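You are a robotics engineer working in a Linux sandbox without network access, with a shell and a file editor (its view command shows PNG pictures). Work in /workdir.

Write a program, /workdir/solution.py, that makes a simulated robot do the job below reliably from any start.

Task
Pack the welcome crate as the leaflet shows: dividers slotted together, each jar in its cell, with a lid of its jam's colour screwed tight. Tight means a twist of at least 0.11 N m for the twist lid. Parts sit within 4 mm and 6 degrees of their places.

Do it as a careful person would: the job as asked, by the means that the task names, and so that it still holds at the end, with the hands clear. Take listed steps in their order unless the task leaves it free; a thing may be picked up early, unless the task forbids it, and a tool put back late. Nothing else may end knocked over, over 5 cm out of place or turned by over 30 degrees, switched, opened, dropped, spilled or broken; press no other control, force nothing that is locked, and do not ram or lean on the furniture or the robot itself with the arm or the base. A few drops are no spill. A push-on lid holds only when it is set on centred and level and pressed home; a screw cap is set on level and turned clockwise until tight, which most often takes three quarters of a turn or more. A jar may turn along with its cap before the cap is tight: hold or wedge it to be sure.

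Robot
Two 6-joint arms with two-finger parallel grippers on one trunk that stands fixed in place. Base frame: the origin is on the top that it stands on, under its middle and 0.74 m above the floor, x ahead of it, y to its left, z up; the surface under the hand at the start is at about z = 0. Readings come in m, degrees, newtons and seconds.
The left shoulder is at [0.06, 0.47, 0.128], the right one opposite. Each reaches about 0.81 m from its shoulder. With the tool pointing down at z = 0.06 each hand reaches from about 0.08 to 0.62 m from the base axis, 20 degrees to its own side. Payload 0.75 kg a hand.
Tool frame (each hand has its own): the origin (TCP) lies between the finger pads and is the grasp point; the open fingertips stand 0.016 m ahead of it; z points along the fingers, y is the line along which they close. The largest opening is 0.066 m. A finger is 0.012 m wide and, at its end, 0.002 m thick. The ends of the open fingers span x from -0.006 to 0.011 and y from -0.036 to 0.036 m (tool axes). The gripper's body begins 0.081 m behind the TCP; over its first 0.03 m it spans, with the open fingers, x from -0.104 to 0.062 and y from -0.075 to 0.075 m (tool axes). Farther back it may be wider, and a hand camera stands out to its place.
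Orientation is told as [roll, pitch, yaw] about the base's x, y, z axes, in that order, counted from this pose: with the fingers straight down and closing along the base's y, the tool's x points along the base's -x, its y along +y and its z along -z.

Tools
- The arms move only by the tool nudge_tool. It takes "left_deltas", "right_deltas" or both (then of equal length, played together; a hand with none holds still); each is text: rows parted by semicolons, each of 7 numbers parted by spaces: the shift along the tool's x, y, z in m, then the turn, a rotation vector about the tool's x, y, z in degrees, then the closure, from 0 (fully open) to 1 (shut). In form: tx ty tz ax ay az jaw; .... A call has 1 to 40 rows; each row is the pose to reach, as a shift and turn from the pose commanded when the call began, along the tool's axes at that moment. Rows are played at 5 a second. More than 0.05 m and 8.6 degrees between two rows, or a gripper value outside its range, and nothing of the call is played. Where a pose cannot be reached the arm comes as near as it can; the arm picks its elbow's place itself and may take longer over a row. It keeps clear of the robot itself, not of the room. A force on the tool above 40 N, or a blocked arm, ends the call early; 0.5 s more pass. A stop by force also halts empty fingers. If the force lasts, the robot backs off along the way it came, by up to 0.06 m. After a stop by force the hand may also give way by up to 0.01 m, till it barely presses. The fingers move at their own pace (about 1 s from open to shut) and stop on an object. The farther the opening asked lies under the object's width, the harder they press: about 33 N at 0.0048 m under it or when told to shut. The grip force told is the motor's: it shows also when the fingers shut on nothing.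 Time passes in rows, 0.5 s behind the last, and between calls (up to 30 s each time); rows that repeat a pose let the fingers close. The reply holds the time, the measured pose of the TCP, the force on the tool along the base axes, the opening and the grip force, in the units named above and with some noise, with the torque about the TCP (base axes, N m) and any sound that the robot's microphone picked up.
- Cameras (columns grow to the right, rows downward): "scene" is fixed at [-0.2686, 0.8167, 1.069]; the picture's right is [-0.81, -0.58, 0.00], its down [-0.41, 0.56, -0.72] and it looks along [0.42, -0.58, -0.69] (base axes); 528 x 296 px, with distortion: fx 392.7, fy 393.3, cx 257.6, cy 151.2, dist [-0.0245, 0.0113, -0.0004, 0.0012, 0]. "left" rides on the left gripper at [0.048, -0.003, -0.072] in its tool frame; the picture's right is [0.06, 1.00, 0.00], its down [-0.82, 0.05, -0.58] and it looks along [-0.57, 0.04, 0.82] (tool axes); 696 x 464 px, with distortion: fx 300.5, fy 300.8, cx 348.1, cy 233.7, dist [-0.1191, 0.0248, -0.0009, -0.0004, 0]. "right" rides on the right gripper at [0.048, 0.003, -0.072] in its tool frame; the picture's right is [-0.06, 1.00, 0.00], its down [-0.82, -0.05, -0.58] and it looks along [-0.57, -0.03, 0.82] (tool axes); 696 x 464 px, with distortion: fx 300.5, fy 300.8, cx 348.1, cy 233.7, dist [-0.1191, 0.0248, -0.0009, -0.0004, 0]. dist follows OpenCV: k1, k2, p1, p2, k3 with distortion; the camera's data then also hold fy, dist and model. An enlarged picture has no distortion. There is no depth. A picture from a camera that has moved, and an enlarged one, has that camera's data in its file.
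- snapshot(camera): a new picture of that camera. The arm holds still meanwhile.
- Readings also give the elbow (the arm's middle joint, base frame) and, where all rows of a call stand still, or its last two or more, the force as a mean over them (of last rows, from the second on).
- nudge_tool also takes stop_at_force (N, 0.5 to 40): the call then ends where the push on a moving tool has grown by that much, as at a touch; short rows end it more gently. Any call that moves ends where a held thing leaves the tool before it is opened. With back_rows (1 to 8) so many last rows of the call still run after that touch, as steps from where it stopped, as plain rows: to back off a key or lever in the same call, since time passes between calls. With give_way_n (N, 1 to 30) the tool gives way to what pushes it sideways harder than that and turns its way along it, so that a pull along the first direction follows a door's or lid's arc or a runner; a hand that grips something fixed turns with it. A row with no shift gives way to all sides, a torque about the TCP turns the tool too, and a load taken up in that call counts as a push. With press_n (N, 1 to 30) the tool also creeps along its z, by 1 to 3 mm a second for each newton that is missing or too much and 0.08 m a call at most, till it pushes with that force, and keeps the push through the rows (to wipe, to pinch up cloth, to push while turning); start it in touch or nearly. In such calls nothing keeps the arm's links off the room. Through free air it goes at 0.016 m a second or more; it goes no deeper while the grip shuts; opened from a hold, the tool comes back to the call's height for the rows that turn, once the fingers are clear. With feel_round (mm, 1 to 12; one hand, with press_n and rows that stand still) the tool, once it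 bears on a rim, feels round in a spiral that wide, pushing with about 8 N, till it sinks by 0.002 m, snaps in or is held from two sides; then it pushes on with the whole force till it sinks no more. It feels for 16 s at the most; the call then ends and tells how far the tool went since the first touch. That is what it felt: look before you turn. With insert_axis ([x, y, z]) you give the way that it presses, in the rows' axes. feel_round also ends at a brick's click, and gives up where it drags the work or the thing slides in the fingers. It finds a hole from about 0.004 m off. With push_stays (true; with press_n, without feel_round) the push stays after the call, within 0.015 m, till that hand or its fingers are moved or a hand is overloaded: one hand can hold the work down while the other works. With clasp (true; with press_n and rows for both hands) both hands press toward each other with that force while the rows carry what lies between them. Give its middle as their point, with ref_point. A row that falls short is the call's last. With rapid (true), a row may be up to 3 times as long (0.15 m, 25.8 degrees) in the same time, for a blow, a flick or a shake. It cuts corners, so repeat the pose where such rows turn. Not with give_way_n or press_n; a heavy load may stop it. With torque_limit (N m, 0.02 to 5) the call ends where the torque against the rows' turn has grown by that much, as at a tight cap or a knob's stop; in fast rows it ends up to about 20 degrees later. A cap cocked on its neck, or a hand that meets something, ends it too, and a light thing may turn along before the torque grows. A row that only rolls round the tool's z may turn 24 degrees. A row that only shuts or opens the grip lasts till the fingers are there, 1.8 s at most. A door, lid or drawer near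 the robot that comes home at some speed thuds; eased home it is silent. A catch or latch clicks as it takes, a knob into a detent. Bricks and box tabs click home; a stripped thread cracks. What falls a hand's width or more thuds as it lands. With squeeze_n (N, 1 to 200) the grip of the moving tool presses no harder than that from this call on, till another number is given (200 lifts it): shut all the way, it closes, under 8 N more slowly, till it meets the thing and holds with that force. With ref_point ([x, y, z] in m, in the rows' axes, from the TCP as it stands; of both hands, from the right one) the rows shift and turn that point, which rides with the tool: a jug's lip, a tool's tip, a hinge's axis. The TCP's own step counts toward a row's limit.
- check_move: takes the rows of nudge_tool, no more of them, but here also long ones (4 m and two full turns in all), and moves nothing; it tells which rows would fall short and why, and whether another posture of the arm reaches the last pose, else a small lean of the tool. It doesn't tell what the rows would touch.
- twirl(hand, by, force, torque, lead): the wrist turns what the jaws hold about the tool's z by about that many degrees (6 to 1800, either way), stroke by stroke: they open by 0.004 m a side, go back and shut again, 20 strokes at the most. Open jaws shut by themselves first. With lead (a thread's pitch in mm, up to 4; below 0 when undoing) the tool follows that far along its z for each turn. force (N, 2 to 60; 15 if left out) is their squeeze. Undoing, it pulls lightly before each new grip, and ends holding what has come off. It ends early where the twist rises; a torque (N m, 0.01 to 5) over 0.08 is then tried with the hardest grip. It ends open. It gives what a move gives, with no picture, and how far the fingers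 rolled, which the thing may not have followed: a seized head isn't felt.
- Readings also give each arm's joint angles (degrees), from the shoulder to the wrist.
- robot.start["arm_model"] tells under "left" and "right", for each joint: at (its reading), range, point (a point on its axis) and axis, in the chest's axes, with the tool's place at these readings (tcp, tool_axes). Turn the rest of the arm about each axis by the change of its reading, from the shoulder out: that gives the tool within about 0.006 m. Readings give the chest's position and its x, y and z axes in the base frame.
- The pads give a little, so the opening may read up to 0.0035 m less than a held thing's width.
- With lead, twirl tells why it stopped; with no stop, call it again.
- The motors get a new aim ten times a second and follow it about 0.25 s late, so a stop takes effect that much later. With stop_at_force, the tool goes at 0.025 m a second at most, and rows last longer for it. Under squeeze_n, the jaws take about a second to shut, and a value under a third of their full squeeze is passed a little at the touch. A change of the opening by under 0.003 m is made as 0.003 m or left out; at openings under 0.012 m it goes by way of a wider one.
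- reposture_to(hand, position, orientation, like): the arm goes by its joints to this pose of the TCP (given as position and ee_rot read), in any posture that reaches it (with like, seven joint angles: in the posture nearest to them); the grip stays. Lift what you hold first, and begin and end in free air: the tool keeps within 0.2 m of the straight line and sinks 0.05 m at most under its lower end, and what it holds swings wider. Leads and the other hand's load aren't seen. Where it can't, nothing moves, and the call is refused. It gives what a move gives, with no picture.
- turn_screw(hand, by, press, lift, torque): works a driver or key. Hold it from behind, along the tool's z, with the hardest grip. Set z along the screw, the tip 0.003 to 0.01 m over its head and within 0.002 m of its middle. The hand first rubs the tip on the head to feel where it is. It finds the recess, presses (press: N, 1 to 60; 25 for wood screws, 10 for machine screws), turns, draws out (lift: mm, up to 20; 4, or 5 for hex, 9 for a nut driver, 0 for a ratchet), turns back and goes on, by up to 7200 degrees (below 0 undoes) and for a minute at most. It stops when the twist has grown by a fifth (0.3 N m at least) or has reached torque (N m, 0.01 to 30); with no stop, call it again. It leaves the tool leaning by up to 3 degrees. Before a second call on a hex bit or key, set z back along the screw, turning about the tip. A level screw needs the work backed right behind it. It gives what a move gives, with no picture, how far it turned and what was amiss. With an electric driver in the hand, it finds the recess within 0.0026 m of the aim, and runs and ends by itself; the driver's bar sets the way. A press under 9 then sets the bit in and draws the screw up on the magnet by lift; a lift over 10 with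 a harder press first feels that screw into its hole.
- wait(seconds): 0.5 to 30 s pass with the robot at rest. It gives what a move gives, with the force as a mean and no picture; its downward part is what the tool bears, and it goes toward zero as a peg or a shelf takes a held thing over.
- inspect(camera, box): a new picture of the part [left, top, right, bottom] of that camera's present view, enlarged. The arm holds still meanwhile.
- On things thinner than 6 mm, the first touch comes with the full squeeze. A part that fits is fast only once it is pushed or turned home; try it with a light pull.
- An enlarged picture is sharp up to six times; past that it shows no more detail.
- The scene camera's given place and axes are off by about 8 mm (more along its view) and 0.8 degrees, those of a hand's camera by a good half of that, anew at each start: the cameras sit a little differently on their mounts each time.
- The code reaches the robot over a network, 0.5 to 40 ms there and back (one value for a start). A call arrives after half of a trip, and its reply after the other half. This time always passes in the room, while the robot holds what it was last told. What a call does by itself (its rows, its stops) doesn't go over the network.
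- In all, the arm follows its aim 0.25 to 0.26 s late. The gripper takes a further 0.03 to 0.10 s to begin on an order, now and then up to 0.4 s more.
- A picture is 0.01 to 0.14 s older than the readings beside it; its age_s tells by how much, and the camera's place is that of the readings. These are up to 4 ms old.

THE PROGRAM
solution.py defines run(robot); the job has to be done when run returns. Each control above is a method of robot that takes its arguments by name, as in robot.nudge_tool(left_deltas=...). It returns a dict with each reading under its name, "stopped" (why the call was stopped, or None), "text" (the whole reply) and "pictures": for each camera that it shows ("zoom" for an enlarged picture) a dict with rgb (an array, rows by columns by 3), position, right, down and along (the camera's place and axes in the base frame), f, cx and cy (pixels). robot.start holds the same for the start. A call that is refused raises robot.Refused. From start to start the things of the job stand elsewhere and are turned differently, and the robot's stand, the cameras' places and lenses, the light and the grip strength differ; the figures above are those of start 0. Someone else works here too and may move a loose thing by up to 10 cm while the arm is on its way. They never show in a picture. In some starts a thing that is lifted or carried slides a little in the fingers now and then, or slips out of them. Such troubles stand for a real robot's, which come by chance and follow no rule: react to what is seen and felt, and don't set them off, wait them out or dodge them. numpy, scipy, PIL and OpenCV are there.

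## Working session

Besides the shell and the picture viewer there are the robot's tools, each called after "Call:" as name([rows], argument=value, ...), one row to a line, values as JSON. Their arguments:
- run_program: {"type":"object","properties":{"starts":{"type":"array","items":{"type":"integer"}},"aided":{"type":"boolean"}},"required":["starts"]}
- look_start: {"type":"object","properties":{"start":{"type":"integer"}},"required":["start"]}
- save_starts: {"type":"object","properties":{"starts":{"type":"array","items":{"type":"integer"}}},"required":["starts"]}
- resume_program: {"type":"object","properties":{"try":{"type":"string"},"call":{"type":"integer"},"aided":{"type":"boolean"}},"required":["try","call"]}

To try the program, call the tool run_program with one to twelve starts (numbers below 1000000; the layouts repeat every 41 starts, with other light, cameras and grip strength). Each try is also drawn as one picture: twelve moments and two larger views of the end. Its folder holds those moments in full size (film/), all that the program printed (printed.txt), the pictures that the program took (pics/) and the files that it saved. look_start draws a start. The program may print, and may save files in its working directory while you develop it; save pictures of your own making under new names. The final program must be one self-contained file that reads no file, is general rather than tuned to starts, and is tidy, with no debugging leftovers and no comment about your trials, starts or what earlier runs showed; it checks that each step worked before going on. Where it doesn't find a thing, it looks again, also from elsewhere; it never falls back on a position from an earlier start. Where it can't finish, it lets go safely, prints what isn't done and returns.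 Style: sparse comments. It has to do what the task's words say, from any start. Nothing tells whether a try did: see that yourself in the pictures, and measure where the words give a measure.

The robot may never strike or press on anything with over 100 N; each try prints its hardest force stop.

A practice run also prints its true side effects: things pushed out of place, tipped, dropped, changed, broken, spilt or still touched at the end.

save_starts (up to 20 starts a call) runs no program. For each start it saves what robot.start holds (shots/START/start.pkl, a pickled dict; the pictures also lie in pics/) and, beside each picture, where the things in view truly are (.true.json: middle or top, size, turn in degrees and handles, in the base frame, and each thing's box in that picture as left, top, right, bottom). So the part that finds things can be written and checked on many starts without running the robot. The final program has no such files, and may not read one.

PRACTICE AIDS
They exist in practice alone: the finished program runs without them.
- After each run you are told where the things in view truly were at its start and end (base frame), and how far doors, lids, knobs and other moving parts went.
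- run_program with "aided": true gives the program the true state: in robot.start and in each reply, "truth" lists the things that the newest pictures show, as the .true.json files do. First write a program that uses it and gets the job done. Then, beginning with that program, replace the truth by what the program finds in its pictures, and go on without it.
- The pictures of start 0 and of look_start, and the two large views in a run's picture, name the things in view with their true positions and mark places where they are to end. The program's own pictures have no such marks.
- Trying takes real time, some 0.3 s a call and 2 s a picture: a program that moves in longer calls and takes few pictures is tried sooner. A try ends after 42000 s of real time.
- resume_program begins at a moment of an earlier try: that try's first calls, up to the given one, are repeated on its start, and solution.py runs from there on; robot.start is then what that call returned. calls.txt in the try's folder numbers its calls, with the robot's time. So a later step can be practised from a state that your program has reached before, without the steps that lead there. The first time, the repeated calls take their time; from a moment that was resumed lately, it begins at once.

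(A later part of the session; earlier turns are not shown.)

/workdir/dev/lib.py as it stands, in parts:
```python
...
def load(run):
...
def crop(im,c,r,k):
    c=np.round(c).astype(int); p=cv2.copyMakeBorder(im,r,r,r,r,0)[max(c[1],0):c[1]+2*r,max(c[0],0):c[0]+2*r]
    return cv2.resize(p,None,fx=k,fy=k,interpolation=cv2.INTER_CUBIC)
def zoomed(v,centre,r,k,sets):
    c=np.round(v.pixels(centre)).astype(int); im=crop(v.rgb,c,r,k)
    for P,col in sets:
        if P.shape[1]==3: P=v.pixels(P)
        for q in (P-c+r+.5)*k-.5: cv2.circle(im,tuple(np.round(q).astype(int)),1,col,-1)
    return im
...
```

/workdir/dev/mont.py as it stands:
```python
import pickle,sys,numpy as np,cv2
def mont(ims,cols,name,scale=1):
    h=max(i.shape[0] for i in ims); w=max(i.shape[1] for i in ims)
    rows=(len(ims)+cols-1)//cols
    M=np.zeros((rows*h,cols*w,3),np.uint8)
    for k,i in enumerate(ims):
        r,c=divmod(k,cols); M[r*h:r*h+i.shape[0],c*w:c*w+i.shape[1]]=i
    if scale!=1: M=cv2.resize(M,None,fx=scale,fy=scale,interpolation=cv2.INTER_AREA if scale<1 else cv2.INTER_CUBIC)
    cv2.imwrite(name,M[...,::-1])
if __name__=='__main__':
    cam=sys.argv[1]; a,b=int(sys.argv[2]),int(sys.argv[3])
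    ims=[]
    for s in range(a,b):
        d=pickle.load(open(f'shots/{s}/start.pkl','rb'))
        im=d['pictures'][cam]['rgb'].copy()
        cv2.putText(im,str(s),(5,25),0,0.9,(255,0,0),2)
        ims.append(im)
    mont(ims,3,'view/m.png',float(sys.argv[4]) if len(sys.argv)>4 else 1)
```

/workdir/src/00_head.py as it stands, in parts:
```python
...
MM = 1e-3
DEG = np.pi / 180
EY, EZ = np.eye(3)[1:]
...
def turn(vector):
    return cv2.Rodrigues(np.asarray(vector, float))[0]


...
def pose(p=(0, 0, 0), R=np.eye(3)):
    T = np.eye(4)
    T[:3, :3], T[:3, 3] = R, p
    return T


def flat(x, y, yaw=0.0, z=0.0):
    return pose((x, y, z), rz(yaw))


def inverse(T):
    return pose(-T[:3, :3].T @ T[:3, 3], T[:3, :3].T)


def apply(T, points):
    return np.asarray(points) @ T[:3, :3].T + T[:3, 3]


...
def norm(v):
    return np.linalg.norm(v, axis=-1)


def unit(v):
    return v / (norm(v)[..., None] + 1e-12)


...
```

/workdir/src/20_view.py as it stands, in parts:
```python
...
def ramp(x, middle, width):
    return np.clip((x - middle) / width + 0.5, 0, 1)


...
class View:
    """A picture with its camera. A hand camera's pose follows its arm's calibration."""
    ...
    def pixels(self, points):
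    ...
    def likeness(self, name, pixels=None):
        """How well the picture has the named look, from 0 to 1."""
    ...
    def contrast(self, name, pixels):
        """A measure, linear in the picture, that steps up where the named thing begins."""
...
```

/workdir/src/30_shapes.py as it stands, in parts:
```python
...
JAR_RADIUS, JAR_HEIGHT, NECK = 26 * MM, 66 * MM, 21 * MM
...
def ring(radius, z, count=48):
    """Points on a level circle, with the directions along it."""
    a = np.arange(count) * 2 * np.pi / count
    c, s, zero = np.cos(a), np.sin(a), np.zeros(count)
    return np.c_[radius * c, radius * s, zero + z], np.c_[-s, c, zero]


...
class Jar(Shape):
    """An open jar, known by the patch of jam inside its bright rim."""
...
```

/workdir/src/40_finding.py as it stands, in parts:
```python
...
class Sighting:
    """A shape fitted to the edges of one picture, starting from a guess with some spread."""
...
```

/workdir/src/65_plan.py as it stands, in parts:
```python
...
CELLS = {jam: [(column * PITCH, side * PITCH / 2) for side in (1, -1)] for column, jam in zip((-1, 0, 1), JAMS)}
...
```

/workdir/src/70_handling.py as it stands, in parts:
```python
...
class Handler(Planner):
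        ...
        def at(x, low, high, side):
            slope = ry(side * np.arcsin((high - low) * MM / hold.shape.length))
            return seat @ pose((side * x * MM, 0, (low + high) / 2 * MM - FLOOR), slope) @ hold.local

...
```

```bash
cd /workdir; cd dev; cat > z4.py <<'E'
from lib import *
def samples(pat='062_*'):
    for f in sorted(glob.glob(f'/workdir/runs/{pat}/drop_*.pkl')):
        jam,C,data,tr=pickle.load(open(f,'rb')); views=[]
        for d in data:
            v=View(dict(d['picture'],rgb=cv2.imdecode(d['picture']['rgb'],1))); v.camera=d['camera']; v.q=None
            v.open=v.clear=np.unpackbits(d['open']).reshape(v.open.shape); views.append(v)
        yield f,jam,C,views,tr
if __name__=='__main__':
    ims=[]
    for f,jam,C,views,tr in samples():
        t=min((t for t in tr if jam in t['name']),key=lambda t:norm(np.array(t['centre'][:2])-C[:2,3]))
        print(f[14:],len(views),{k:v for k,v in t.items() if k not in('name','box')})
        row=[crop(v.rgb,v.pixels(np.array(t['centre'])),60,1.4) for v in views][:9]
        ims+=row+[row[0]*0]*(9-len(row))
    mont(ims,9,'/workdir/view/m.png')
E
python z4.py
```

```text
062_start213/drop_damson.pkl 9 {'centre': [0.301, 0.021, 0.06], 'size': [0.052, 0.052, 0.066], 'yaw': 116.0, 'tilt': 49, 'foot_top_z': [0.017, 0.104]}
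062_start213/drop_marmalade.pkl 9 {'centre': [0.318, -0.087, 0.056], 'size': [0.052, 0.052, 0.066], 'yaw': -1.0, 'tilt': 53, 'foot_top_z': [0.013, 0.1]}
062_start219/drop_damson.pkl 9 {'centre': [0.25, 0.016, 0.055], 'size': [0.052, 0.052, 0.066], 'yaw': 57.0, 'tilt': 52, 'foot_top_z': [0.007, 0.103]}
062_start219/drop_marmalade.pkl 9 {'centre': [0.265, -0.099, 0.059], 'size': [0.052, 0.052, 0.066], 'yaw': -45.0, 'tilt': 54, 'foot_top_z': [0.01, 0.108]}
062_start221/drop_damson.pkl 9 {'centre': [0.292, 0.005, 0.039], 'size': [0.052, 0.052, 0.066], 'yaw': -40.0, 'tilt': 0, 'foot_top_z': [0.006, 0.072]}
062_start221/drop_gooseberry.pkl 9 {'centre': [0.295, 0.064, 0.058], 'size': [0.052, 0.052, 0.066], 'yaw': -108.0, 'tilt': 44, 'foot_top_z': [0.012, 0.105]}
062_start46/drop_damson.pkl 8 {'centre': [0.355, 0.014, 0.062], 'size': [0.052, 0.052, 0.066], 'yaw': -43.0, 'tilt': 52, 'foot_top_z': [0.013, 0.111]}
062_start46/drop_gooseberry.pkl 8 {'centre': [0.262, -0.013, 0.058], 'size': [0.052, 0.052, 0.066], 'yaw': 173.0, 'tilt': 51, 'foot_top_z': [0.01, 0.106]}
062_start554/drop_damson.pkl 6 {'centre': [0.244, -0.014, 0.05], 'size': [0.052, 0.052, 0.066], 'yaw': -155.0, 'tilt': 58, 'foot_top_z': [0.002, 0.097]}
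```

View /workdir/view/m.png

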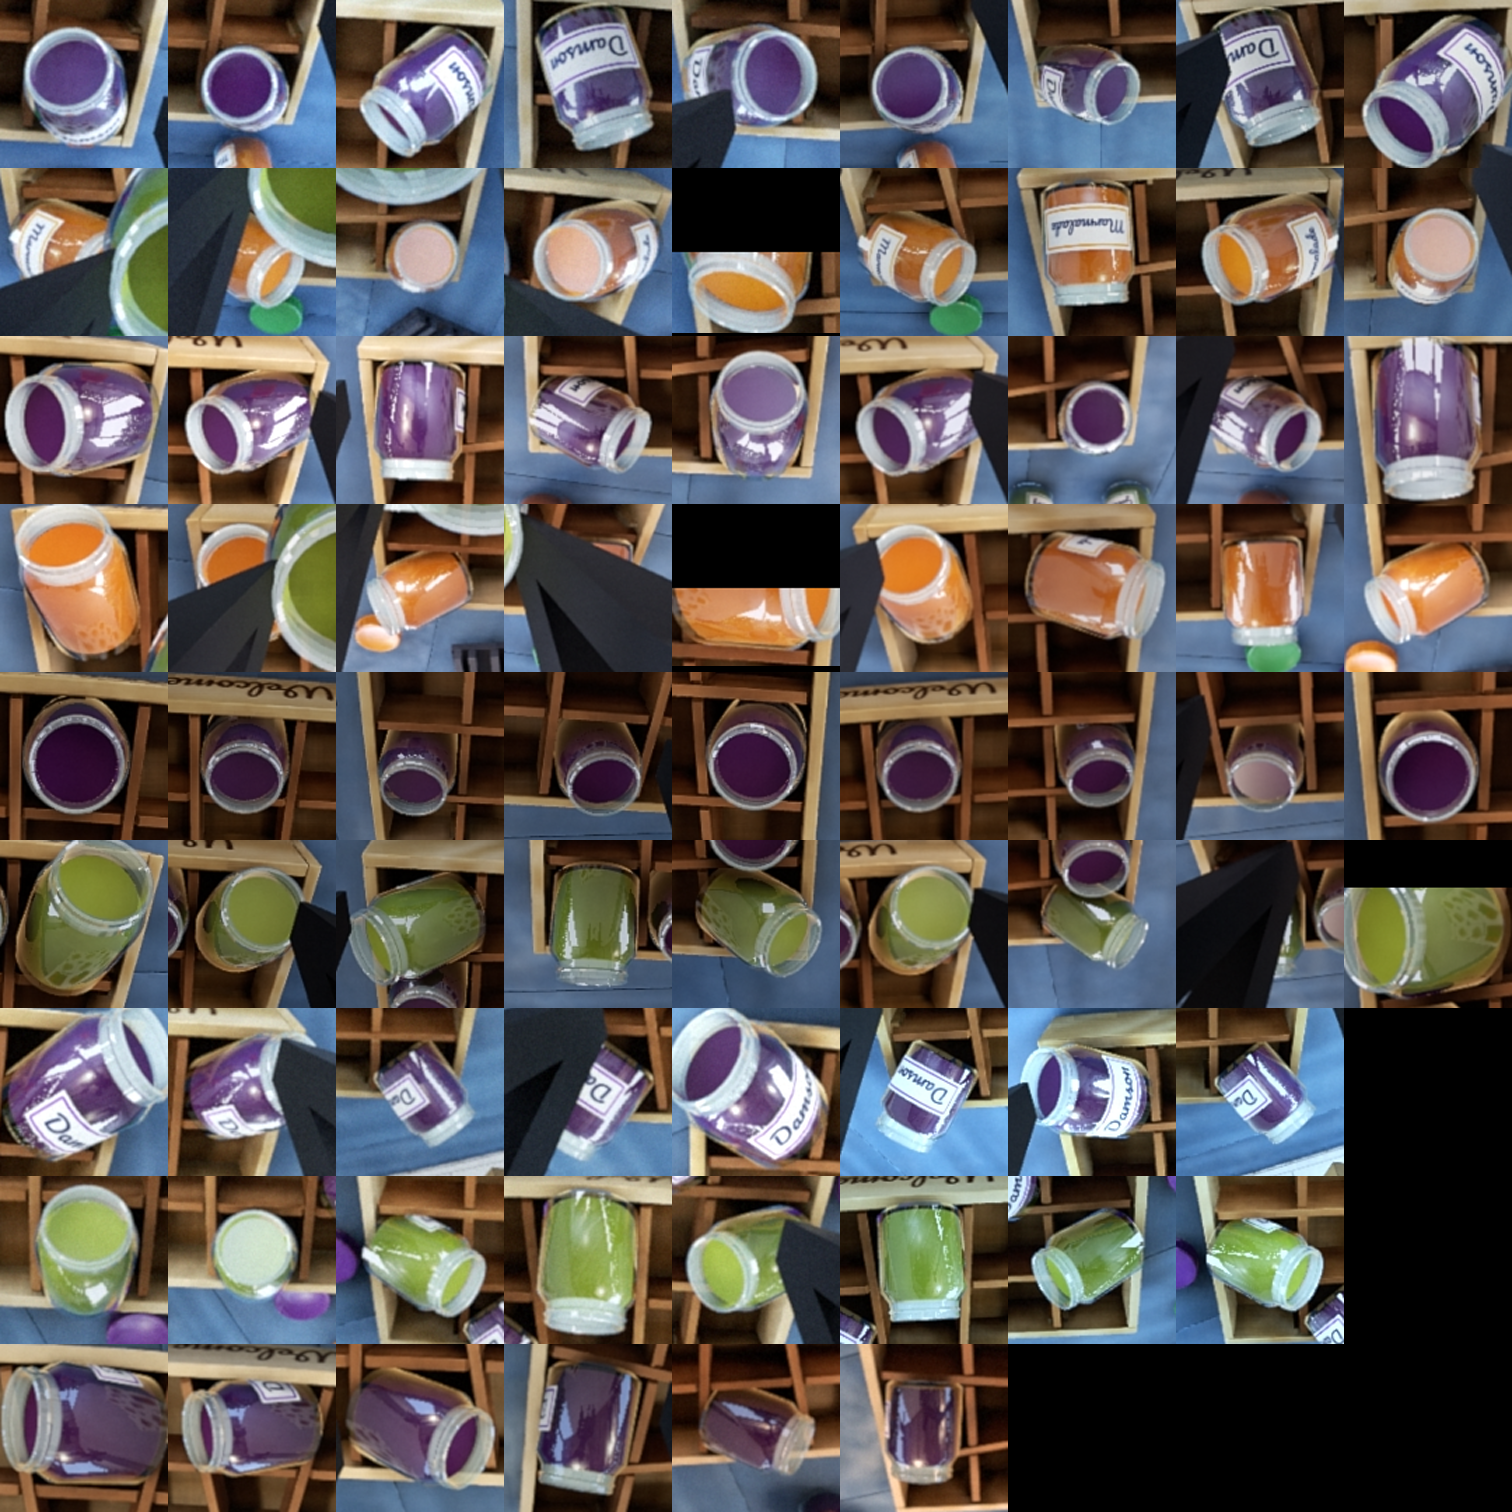

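```bash
cd /workdir/dev; grep -n "^def ring" -A8 ../src/*.py; grep -n "^MOUTH\|^JAR_RADIUS\|^CRATE_HALF\|NECK" ../src/30_shapes.py | head; grep -n "^def apply" -A3 ../src/00_head.py; cat > z5.py <<'E'
from z4 import *
import time
def jar_likeness(views, jam, middles, tilts):
    """How well the pictures show a jar at each of these poses: a light rim, with jam below it."""
    rings = np.concatenate([ring(r * MM, (z - 33) * MM, 12)[0] for r, z in ((20, 64), (10, 57), (27, 66), (19, 42))])
    points = middles[:, None] + rings @ Rotation.from_rotvec(-tilts).as_matrix()
    total, count = 0, 12
    for view in views:
        pixels = view.pixels(points)
        shown = (view.at(view.clear, pixels) > 0).reshape(-1, 4, 12).all(1)
        rim, inside, beyond, _ = np.split(view.contrast("rim", pixels), 4, 1)
        body = view.likeness(jam, pixels[:, 36:])
        total = total + (np.array([ramp(inside - rim, 30, 60), ramp(beyond - rim, 15, 30), body]) * shown).sum(-1)
        count = count + shown.sum(-1)
    return (total / count).prod(0)


def fallen_jar(views, jam, cell):
    """The likeliest pose of a jar that stands or lies in the cell at this pose, after its score."""
    random = np.random.default_rng(0)
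    best, spread = np.r_[apply(cell, EZ * 0.05), 0, 0, 0][None], np.array([7 * MM, 7 * MM, 8 * MM, 0.7, 0.7, 0])
    for count in [4000] + [600] * 8:
        tries = np.r_[best, np.resize(best, (count, 6)) + random.normal(size=(count, 6)) * spread]
        scores = jar_likeness(views, jam, tries[:, :3], tries[:, 3:])
        best, spread = tries[np.argsort(-scores)[:20]], np.minimum(spread * 0.7, 0.15)
    return scores.max(), pose(best[0, :3], turn(best[0, 3:])) @ pose(-EZ * JAR_HEIGHT / 2)
if __name__=='__main__':
  for f,jam,C,views,tr in samples():
    t=min((t for t in tr if jam in t['name']),key=lambda t:norm(np.array(t['centre'][:2])-C[:2,3]))
    t0=time.time()
    R=sorted((fallen_jar(views,jam,C@flat(*c)) for c in sum(CELLS.values(),[])),key=lambda r:-r[0])
    T=R[0][1]
    print(f[14:],np.array([r[0] for r in R]),(apply(T,EZ*.033)-t['centre'])*1e3,'%.0f'%(np.arccos(T[2,2])/DEG),t['tilt'],'az %.0f'%(np.arctan2(*(C[:3,:3].T@T[:3,2])[1::-1])/DEG),'%.1fs'%(time.time()-t0))
E
python z5.py
```

```text
../src/30_shapes.py:14:def ring(radius, z, count=48):
../src/30_shapes.py-15-    """Points on a level circle, with the directions along it."""
../src/30_shapes.py-16-    a = np.arange(count) * 2 * np.pi / count
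../src/30_shapes.py-17-    c, s, zero = np.cos(a), np.sin(a), np.zeros(count)
../src/30_shapes.py-18-    return np.c_[radius * c, radius * s, zero + z], np.c_[-s, c, zero]
../src/30_shapes.py-19-
../src/30_shapes.py-20-
../src/30_shapes.py-21-def segment(a, b, step):
../src/30_shapes.py-22-    a, b = np.asarray(a, float), np.asarray(b, float)
5:CRATE_HALF, CRATE_HEIGHT, WALL, FLOOR = np.array([98, 67]) * MM, 46 * MM, 8 * MM, 6 * MM
9:JAR_RADIUS, JAR_HEIGHT, NECK = 26 * MM, 66 * MM, 21 * MM
10:MOUTH, JAM = np.array([18.75, 65.7]) * MM, np.array([19.8, 54]) * MM
165:        return (abs(x) < max(abs(y), z / 3) and look("glass", NECK, (62, 65), JAR_RADIUS + NECK / 2) > 0.5
62:def apply(T, points):
63-    return np.asarray(points) @ T[:3, :3].T + T[:3, 3]
64-
65-
062_start213/drop_damson.pkl [0.29 0.19 0.16 0.08 0.01 0.  ] [ 3.43 -6.76 -4.94] 39 49 az 112 2.8s
062_start213/drop_marmalade.pkl [0.16 0.11 0.05 0.05 0.04 0.02] [ 2.26 -2.36  0.83] 50 53 az 0 2.8s
062_start219/drop_damson.pkl [0.22 0.14 0.04 0.   0.   0.  ] [-3.16 -3.67 -7.28] 41 52 az 8 2.6s
062_start219/drop_marmalade.pkl [0.25 0.18 0.13 0.12 0.09 0.03] [-2.92  0.27 -8.62] 44 54 az -83 2.6s
062_start221/drop_damson.pkl [0.45 0.1  0.1  0.05 0.01 0.  ] [-4.61 -2.9  -0.19] 3 0 az -103 2.5s
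062_start221/drop_gooseberry.pkl [0.3  0.14 0.09 0.03 0.01 0.  ] [-4.86 -2.12 -4.95] 33 44 az 91 2.5s
062_start46/drop_damson.pkl [0.15 0.07 0.06 0.01 0.   0.  ] [ 1.14  4.11 -0.99] 54 52 az 50 2.2s
062_start46/drop_gooseberry.pkl [0.21 0.11 0.11 0.09 0.04 0.02] [ 5.9   3.48 -5.27] 39 51 az 99 2.3s
062_start554/drop_damson.pkl [0.14 0.08 0.07 0.05 0.   0.  ] [ 1.22  2.76 -5.53] 48 58 az 178 1.7s
```

```bash
cd /workdir/dev; cat > z6.py <<'E'
from z5 import *
ims=[]
LYING=np.array([6*MM]*3+[12*DEG]*3)
for f,jam,C,views,tr in samples():
    t=min((t for t in tr if jam in t['name']),key=lambda t:norm(np.array(t['centre'][:2])-C[:2,3]))
    c=[x for x in tr if x['name'].endswith('crate')][0]; tc=np.array(t['centre'])-np.r_[c['centre'][:2],0]+C[:3,3]
    sc,T=max((fallen_jar(views,jam,C@flat(*c)) for c in sum(CELLS.values(),[])),key=lambda r:r[0])
    print(f[14:],(apply(T,EZ*.033)-tc)*1e3,'%.0f'%(np.arccos(T[2,2])/DEG),t['tilt'])
    row=[]
    for v in views:
        e=apply(inverse(T),v.eye)-EZ*.066; ang=np.arccos(unit(e)[2])/DEG
        s=Sighting(v,Jar(jam),T,LYING,4*MM)
        if s.agrees>.5: print('     ang %.0f agr %.2f seen %.2f'%(ang,s.agrees,s.seen),(apply(s.pose,EZ*.033)-tc)*1e3,'%.0f'%(np.arccos(s.pose[2,2])/DEG),'neck moved',norm(apply(s.pose,EZ*.061)-apply(T,EZ*.061))*1e3//.1/10,s.doubt[:3]*1e3)
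        row.append(zoomed(v,tc,50,1.6,[(apply(T,ring(.02,.064,24)[0]),(255,0,0)),(apply(T,ring(.026,.01,16)[0]),(0,255,255))]))
    ims+=row+[row[0]*0]*(9-len(row))
mont(ims,9,'/workdir/view/m.png')
E
python z6.py
```

```text
062_start213/drop_damson.pkl [-0.04 -2.39 -4.94] 39 49
     ang 14 agr 1.00 seen 1.00 [-0.79 -1.14 -2.97] 43 neck moved 1.8 [3.73 3.35 3.13]
     ang 4 agr 1.00 seen 1.00 [ 2.34  0.35 -5.26] 43 neck moved 2.4 [3.75 4.   3.48]
     ang 60 agr 0.61 seen 1.00 [ 2.16 -2.92 -2.36] 39 neck moved 3.0 [1.01 3.39 4.42]
     ang 70 agr 0.92 seen 1.00 [ 1.73 -3.65 -4.76] 40 neck moved 2.9 [3.01 1.72 5.14]
     ang 25 agr 1.00 seen 1.00 [-1.36  0.2  -0.89] 44 neck moved 3.1 [4.25 2.64 2.56]
     ang 4 agr 1.00 seen 1.00 [ 2.06  0.38 -2.57] 46 neck moved 0.7 [2.9  3.27 3.31]
     ang 46 agr 0.96 seen 1.00 [ 0.1   1.58 -2.19] 47 neck moved 2.1 [0.61 3.33 2.57]
     ang 69 agr 0.92 seen 1.00 [ 1.43  0.22 -5.36] 44 neck moved 2.2 [3.32 2.13 4.86]
     ang 42 agr 1.00 seen 1.00 [ 1.41 -1.74 -3.76] 47 neck moved 2.6 [0.47 1.18 2.73]
062_start213/drop_marmalade.pkl [-0.69  1.61  0.83] 50 53
     ang 58 agr 0.95 seen 1.00 [-3.37  0.68  4.09] 52 neck moved 3.9 [3.53 0.38 3.59]
     ang 7 agr 0.84 seen 1.00 [-3.76  3.24  1.92] 50 neck moved 2.2 [4.03 2.72 3.41]
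     ang 32 agr 0.94 seen 1.00 [-1.09  1.86  3.7 ] 51 neck moved 2.4 [3.64 3.77 2.93]
     ang 54 agr 0.96 seen 1.00 [-0.59  0.05  1.36] 52 neck moved 1.0 [1.06 0.34 2.93]
     ang 56 agr 0.93 seen 1.00 [-2.33  0.62  3.41] 52 neck moved 2.9 [3.3  0.41 3.47]
     ang 53 agr 0.91 seen 1.00 [ 0.2  -0.04  4.09] 52 neck moved 2.9 [1.73 0.27 3.41]
     ang 20 agr 0.92 seen 1.00 [-0.74  3.97  3.06] 50 neck moved 3.2 [4.01 3.44 3.55]
062_start219/drop_damson.pkl [-2.19 -1.43 -7.28] 41 52
     ang 40 agr 1.00 seen 1.00 [ 1.32  0.85 -3.67] 50 neck moved 1.7 [0.77 0.24 2.42]
     ang 48 agr 1.00 seen 1.00 [ 3.07  1.42 -3.61] 50 neck moved 2.7 [1.93 0.57 2.79]
     ang 55 agr 0.72 seen 1.00 [-0.23  0.34 -1.06] 42 neck moved 6.6 [3.33 1.33 4.31]
     ang 23 agr 0.91 seen 1.00 [ 0.98 -1.89 -2.78] 45 neck moved 4.0 [3.39 4.7  3.12]
     ang 46 agr 1.00 seen 1.00 [ 2.65  1.24 -3.43] 50 neck moved 2.5 [1.79 0.54 2.81]
     ang 6 agr 0.84 seen 1.00 [-2.79  0.67 -5.72] 43 neck moved 1.8 [4.89 4.48 2.96]
     ang 41 agr 0.60 seen 1.00 [-2.17  0.06 -3.29] 43 neck moved 3.7 [3.3  0.49 3.55]
     ang 65 agr 0.93 seen 1.00 [-2.07  0.14 -9.66] 47 neck moved 4.7 [1.31 2.24 5.49]
062_start219/drop_marmalade.pkl [-1.92  2.54 -8.62] 44 54
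     ang 44 agr 0.98 seen 1.00 [-0.37 -1.25 -3.89] 52 neck moved 2.8 [0.3  1.12 2.67]
     ang 51 agr 0.60 seen 0.40 [-1.85  3.07 -7.59] 41 neck moved 2.7 [1.03 1.79 5.88]
     ang 27 agr 1.00 seen 0.88 [ 1.72  0.2  -6.69] 51 neck moved 1.5 [4.23 4.36 4.02]
     ang 61 agr 0.69 seen 1.00 [-3.17  3.91 -7.09] 42 neck moved 2.9 [1.71 2.5  4.3 ]
062_start221/drop_damson.pkl [-2.59  0.96 -0.19] 3 0
     ang 16 agr 1.00 seen 1.00 [-1.53  1.03  0.77] 3 neck moved 1.2 [4.62 3.21 1.39]
     ang 36 agr 0.86 seen 1.00 [-2.32 -0.26  3.17] 1 neck moved 3.5 [1.97 0.81 2.06]
     ang 44 agr 0.81 seen 1.00 [-0.3   1.26  2.01] 2 neck moved 2.9 [1.19 2.9  2.54]
     ang 34 agr 0.89 seen 1.00 [ 1.04 -0.41  0.92] 0 neck moved 2.3 [2.25 0.98 2.29]
     ang 23 agr 1.00 seen 1.00 [-1.45  1.19  0.07] 3 neck moved 0.8 [3.45 4.14 1.9 ]
     ang 33 agr 1.00 seen 1.00 [-2.31 -0.48 -0.26] 3 neck moved 1.0 [4.19 2.78 2.83]
     ang 41 agr 0.89 seen 1.00 [ 0.1   1.57 -1.67] 1 neck moved 1.9 [0.83 2.78 2.45]
     ang 34 agr 0.80 seen 1.00 [1.16 1.27 5.26] 5 neck moved 6.7 [2.36 1.36 2.27]
     ang 18 agr 1.00 seen 1.00 [ 0.1  -0.41 -0.43] 0 neck moved 1.1 [3.37 4.66 1.63]
062_start221/drop_gooseberry.pkl [-2.69  2.46 -4.95] 33 44
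     ang 32 agr 0.85 seen 1.00 [-0.09  1.95 -0.09] 42 neck moved 2.4 [0.29 0.87 2.01]
     ang 18 agr 0.94 seen 0.91 [-1.04  3.16 -0.34] 40 neck moved 2.7 [3.86 4.85 3.38]
     ang 57 agr 0.59 seen 1.00 [0.3  1.93 0.88] 38 neck moved 4.8 [1.73 2.63 4.24]
     ang 73 agr 0.92 seen 1.00 [-2.22 -0.31 -3.32] 31 neck moved 3.0 [3.74 1.85 4.67]
     ang 47 agr 0.92 seen 1.00 [-0.44  4.45 -4.9 ] 41 neck moved 3.4 [0.43 2.57 3.41]
     ang 18 agr 0.94 seen 0.91 [-2.08  3.58  1.18] 40 neck moved 4.6 [4.07 4.64 3.22]
     ang 36 agr 0.83 seen 0.87 [-1.35  1.49 -3.22] 36 neck moved 0.8 [0.64 0.54 2.76]
062_start46/drop_damson.pkl [-0.75  1.29 -0.99] 54 52
     ang 71 agr 1.00 seen 1.00 [-1.22  1.73  4.49] 51 neck moved 6.7 [1.95 1.23 4.88]
     ang 55 agr 1.00 seen 1.00 [-0.69  0.92 -2.02] 51 neck moved 1.1 [0.29 0.51 2.63]
     ang 59 agr 0.97 seen 0.87 [ 0.04  0.47 -0.01] 51 neck moved 2.3 [0.96 2.09 3.65]
062_start46/drop_gooseberry.pkl [ 4.83  0.64 -5.27] 39 51
     ang 20 agr 0.97 seen 1.00 [ 2.73  2.72 -0.64] 43 neck moved 4.3 [3.08 4.02 2.76]
     ang 7 agr 0.54 seen 1.00 [ 5.14  3.02 -1.43] 39 neck moved 4.5 [5.33 4.18 3.44]
     ang 66 agr 0.56 seen 1.00 [ 1.63  2.33 -6.35] 39 neck moved 1.1 [2.28 2.19 5.17]
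     ang 41 agr 0.92 seen 1.00 [0.53 0.68 3.7 ] 50 neck moved 5.6 [1.44 0.49 2.45]
     ang 62 agr 0.82 seen 1.00 [ 0.91  0.21 -0.38] 50 neck moved 2.3 [3.51 2.02 4.37]
     ang 52 agr 0.55 seen 1.00 [ 3.93 -2.03 -4.26] 38 neck moved 4.0 [3.75 1.57 4.3 ]
062_start554/drop_damson.pkl [ 0.56  2.17 -5.53] 48 58
     ang 57 agr 0.57 seen 1.00 [-0.46  0.73  1.08] 47 neck moved 7.0 [1.09 0.77 4.75]
     ang 48 agr 0.74 seen 1.00 [-1.25  0.7  -1.05] 51 neck moved 4.2 [0.59 1.67 3.69]
     ang 66 agr 0.68 seen 1.00 [-1.66 -0.58 -9.14] 49 neck moved 4.7 [1.13 4.01 4.56]
```

View /workdir/view/m.png

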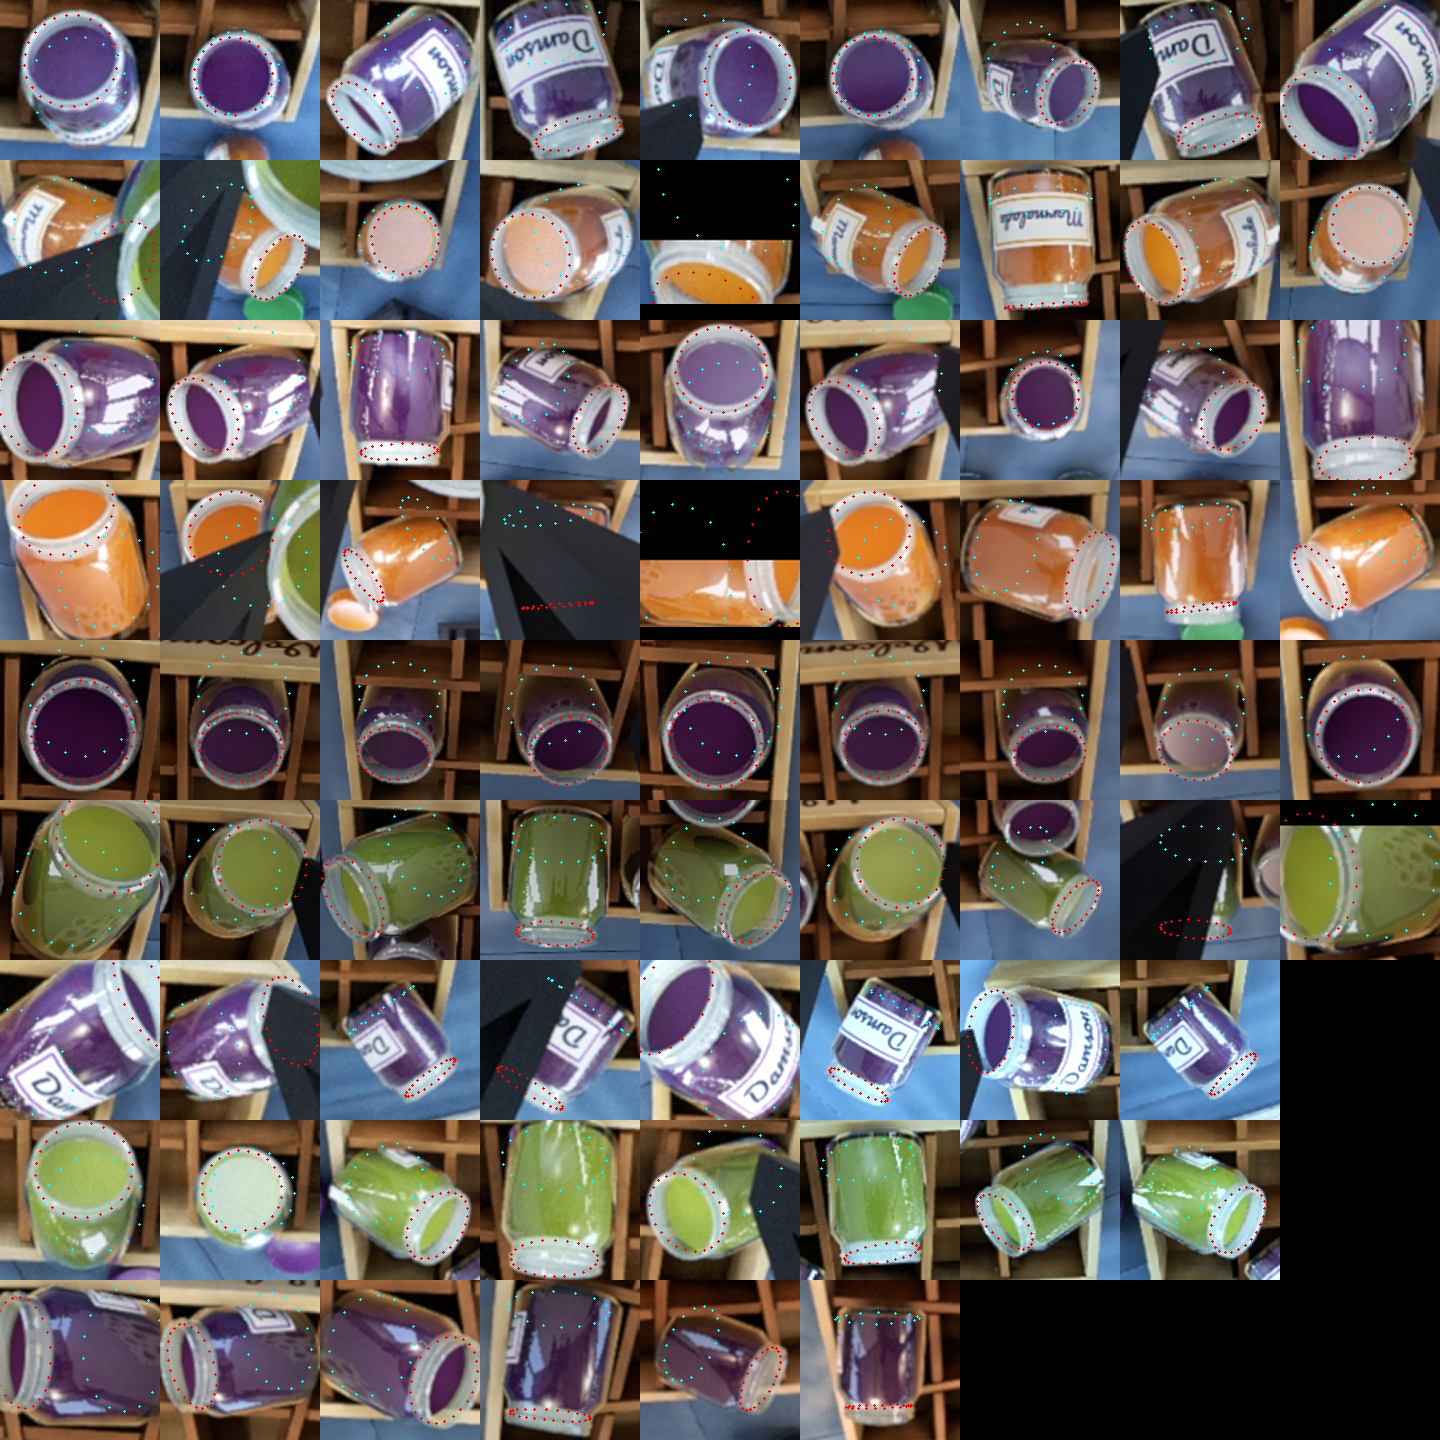

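```bash
cd /workdir; ls; ls src dev | head -150; wc -l src/*
```

```text
__pycache__
bak
dev
pics
runs
shots
solution.py
src
start0
view
dev:
R.pkl
a1.py
a2.py
a3.py
a4.py
a5.py
a6.py
a7.py
a8.py
base.py
build.py
c1.py
c2.py
c3.py
d1.py
d10.py
d2.py
d3.py
d4.py
d5.py
d6.py
d7.py
d8.py
d9.py
e1.py
e10.py
e11.py
e12.py
e13.py
e2.py
e3.py
e4.py
e40.py
e41.py
e5.py
e6.py
e7.py
e8.py
e9.py
ed.py
ed2.py
end052.txt
end053.txt
end054.txt
end055.txt
endcolour.py
endpics.py
endscore.py
f1.sh
finals.pkl
g1.py
g2.py
g3.py
g4.py
g5.py
g6.py
h1.py
h2.py
h3.py
h4.py
k1.py
k2.py
k3.py
k4.py
k5.py
kin.py
lib.py
lint.py
m1.py
m2.py
m3.py
m4.py
m5.py
m6.py
m7.py
m8.py
mont.py
n1.py
n2.py
n3.py
n4.py
n5.py
n6.py
n7.py
p1.py
p2.py
p3.py
r1.py
r2.py
r3.py
r4.py
r5.py
r6.py
r7.py
r8.py
resume.py
s1.py
s2.py
s3.py
score.py
src_old
sum.py
t1.py
t2.py
t3.py
t4.py
t5.py
t6.py
trace.py
truth.py
u1.py
u2.py
u3.py
v1.py
v2.py
vis0.py
w1.py
w2.py
w3.py
w4.py
w5.py
x0.py
x1.py
y1.py
y2.py
y3.py
y4.py
y5.py
y6.py
z1.py
z2.py
z3.py
z4.py
z5.py
z6.py

src:
00_head.py
10_arm.py
20_view.py
30_shapes.py
40_finding.py
50_world.py
55_room.py
60_worker.py
65_plan.py
70_handling.py
80_packer.py
   109 src/00_head.py
   311 src/10_arm.py
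   132 src/20_view.py
   243 src/30_shapes.py
   169 src/40_finding.py
   124 src/50_world.py
   127 src/55_room.py
   254 src/60_worker.py
   302 src/65_plan.py
   564 src/70_handling.py
   208 src/80_packer.py
  2543 total
```

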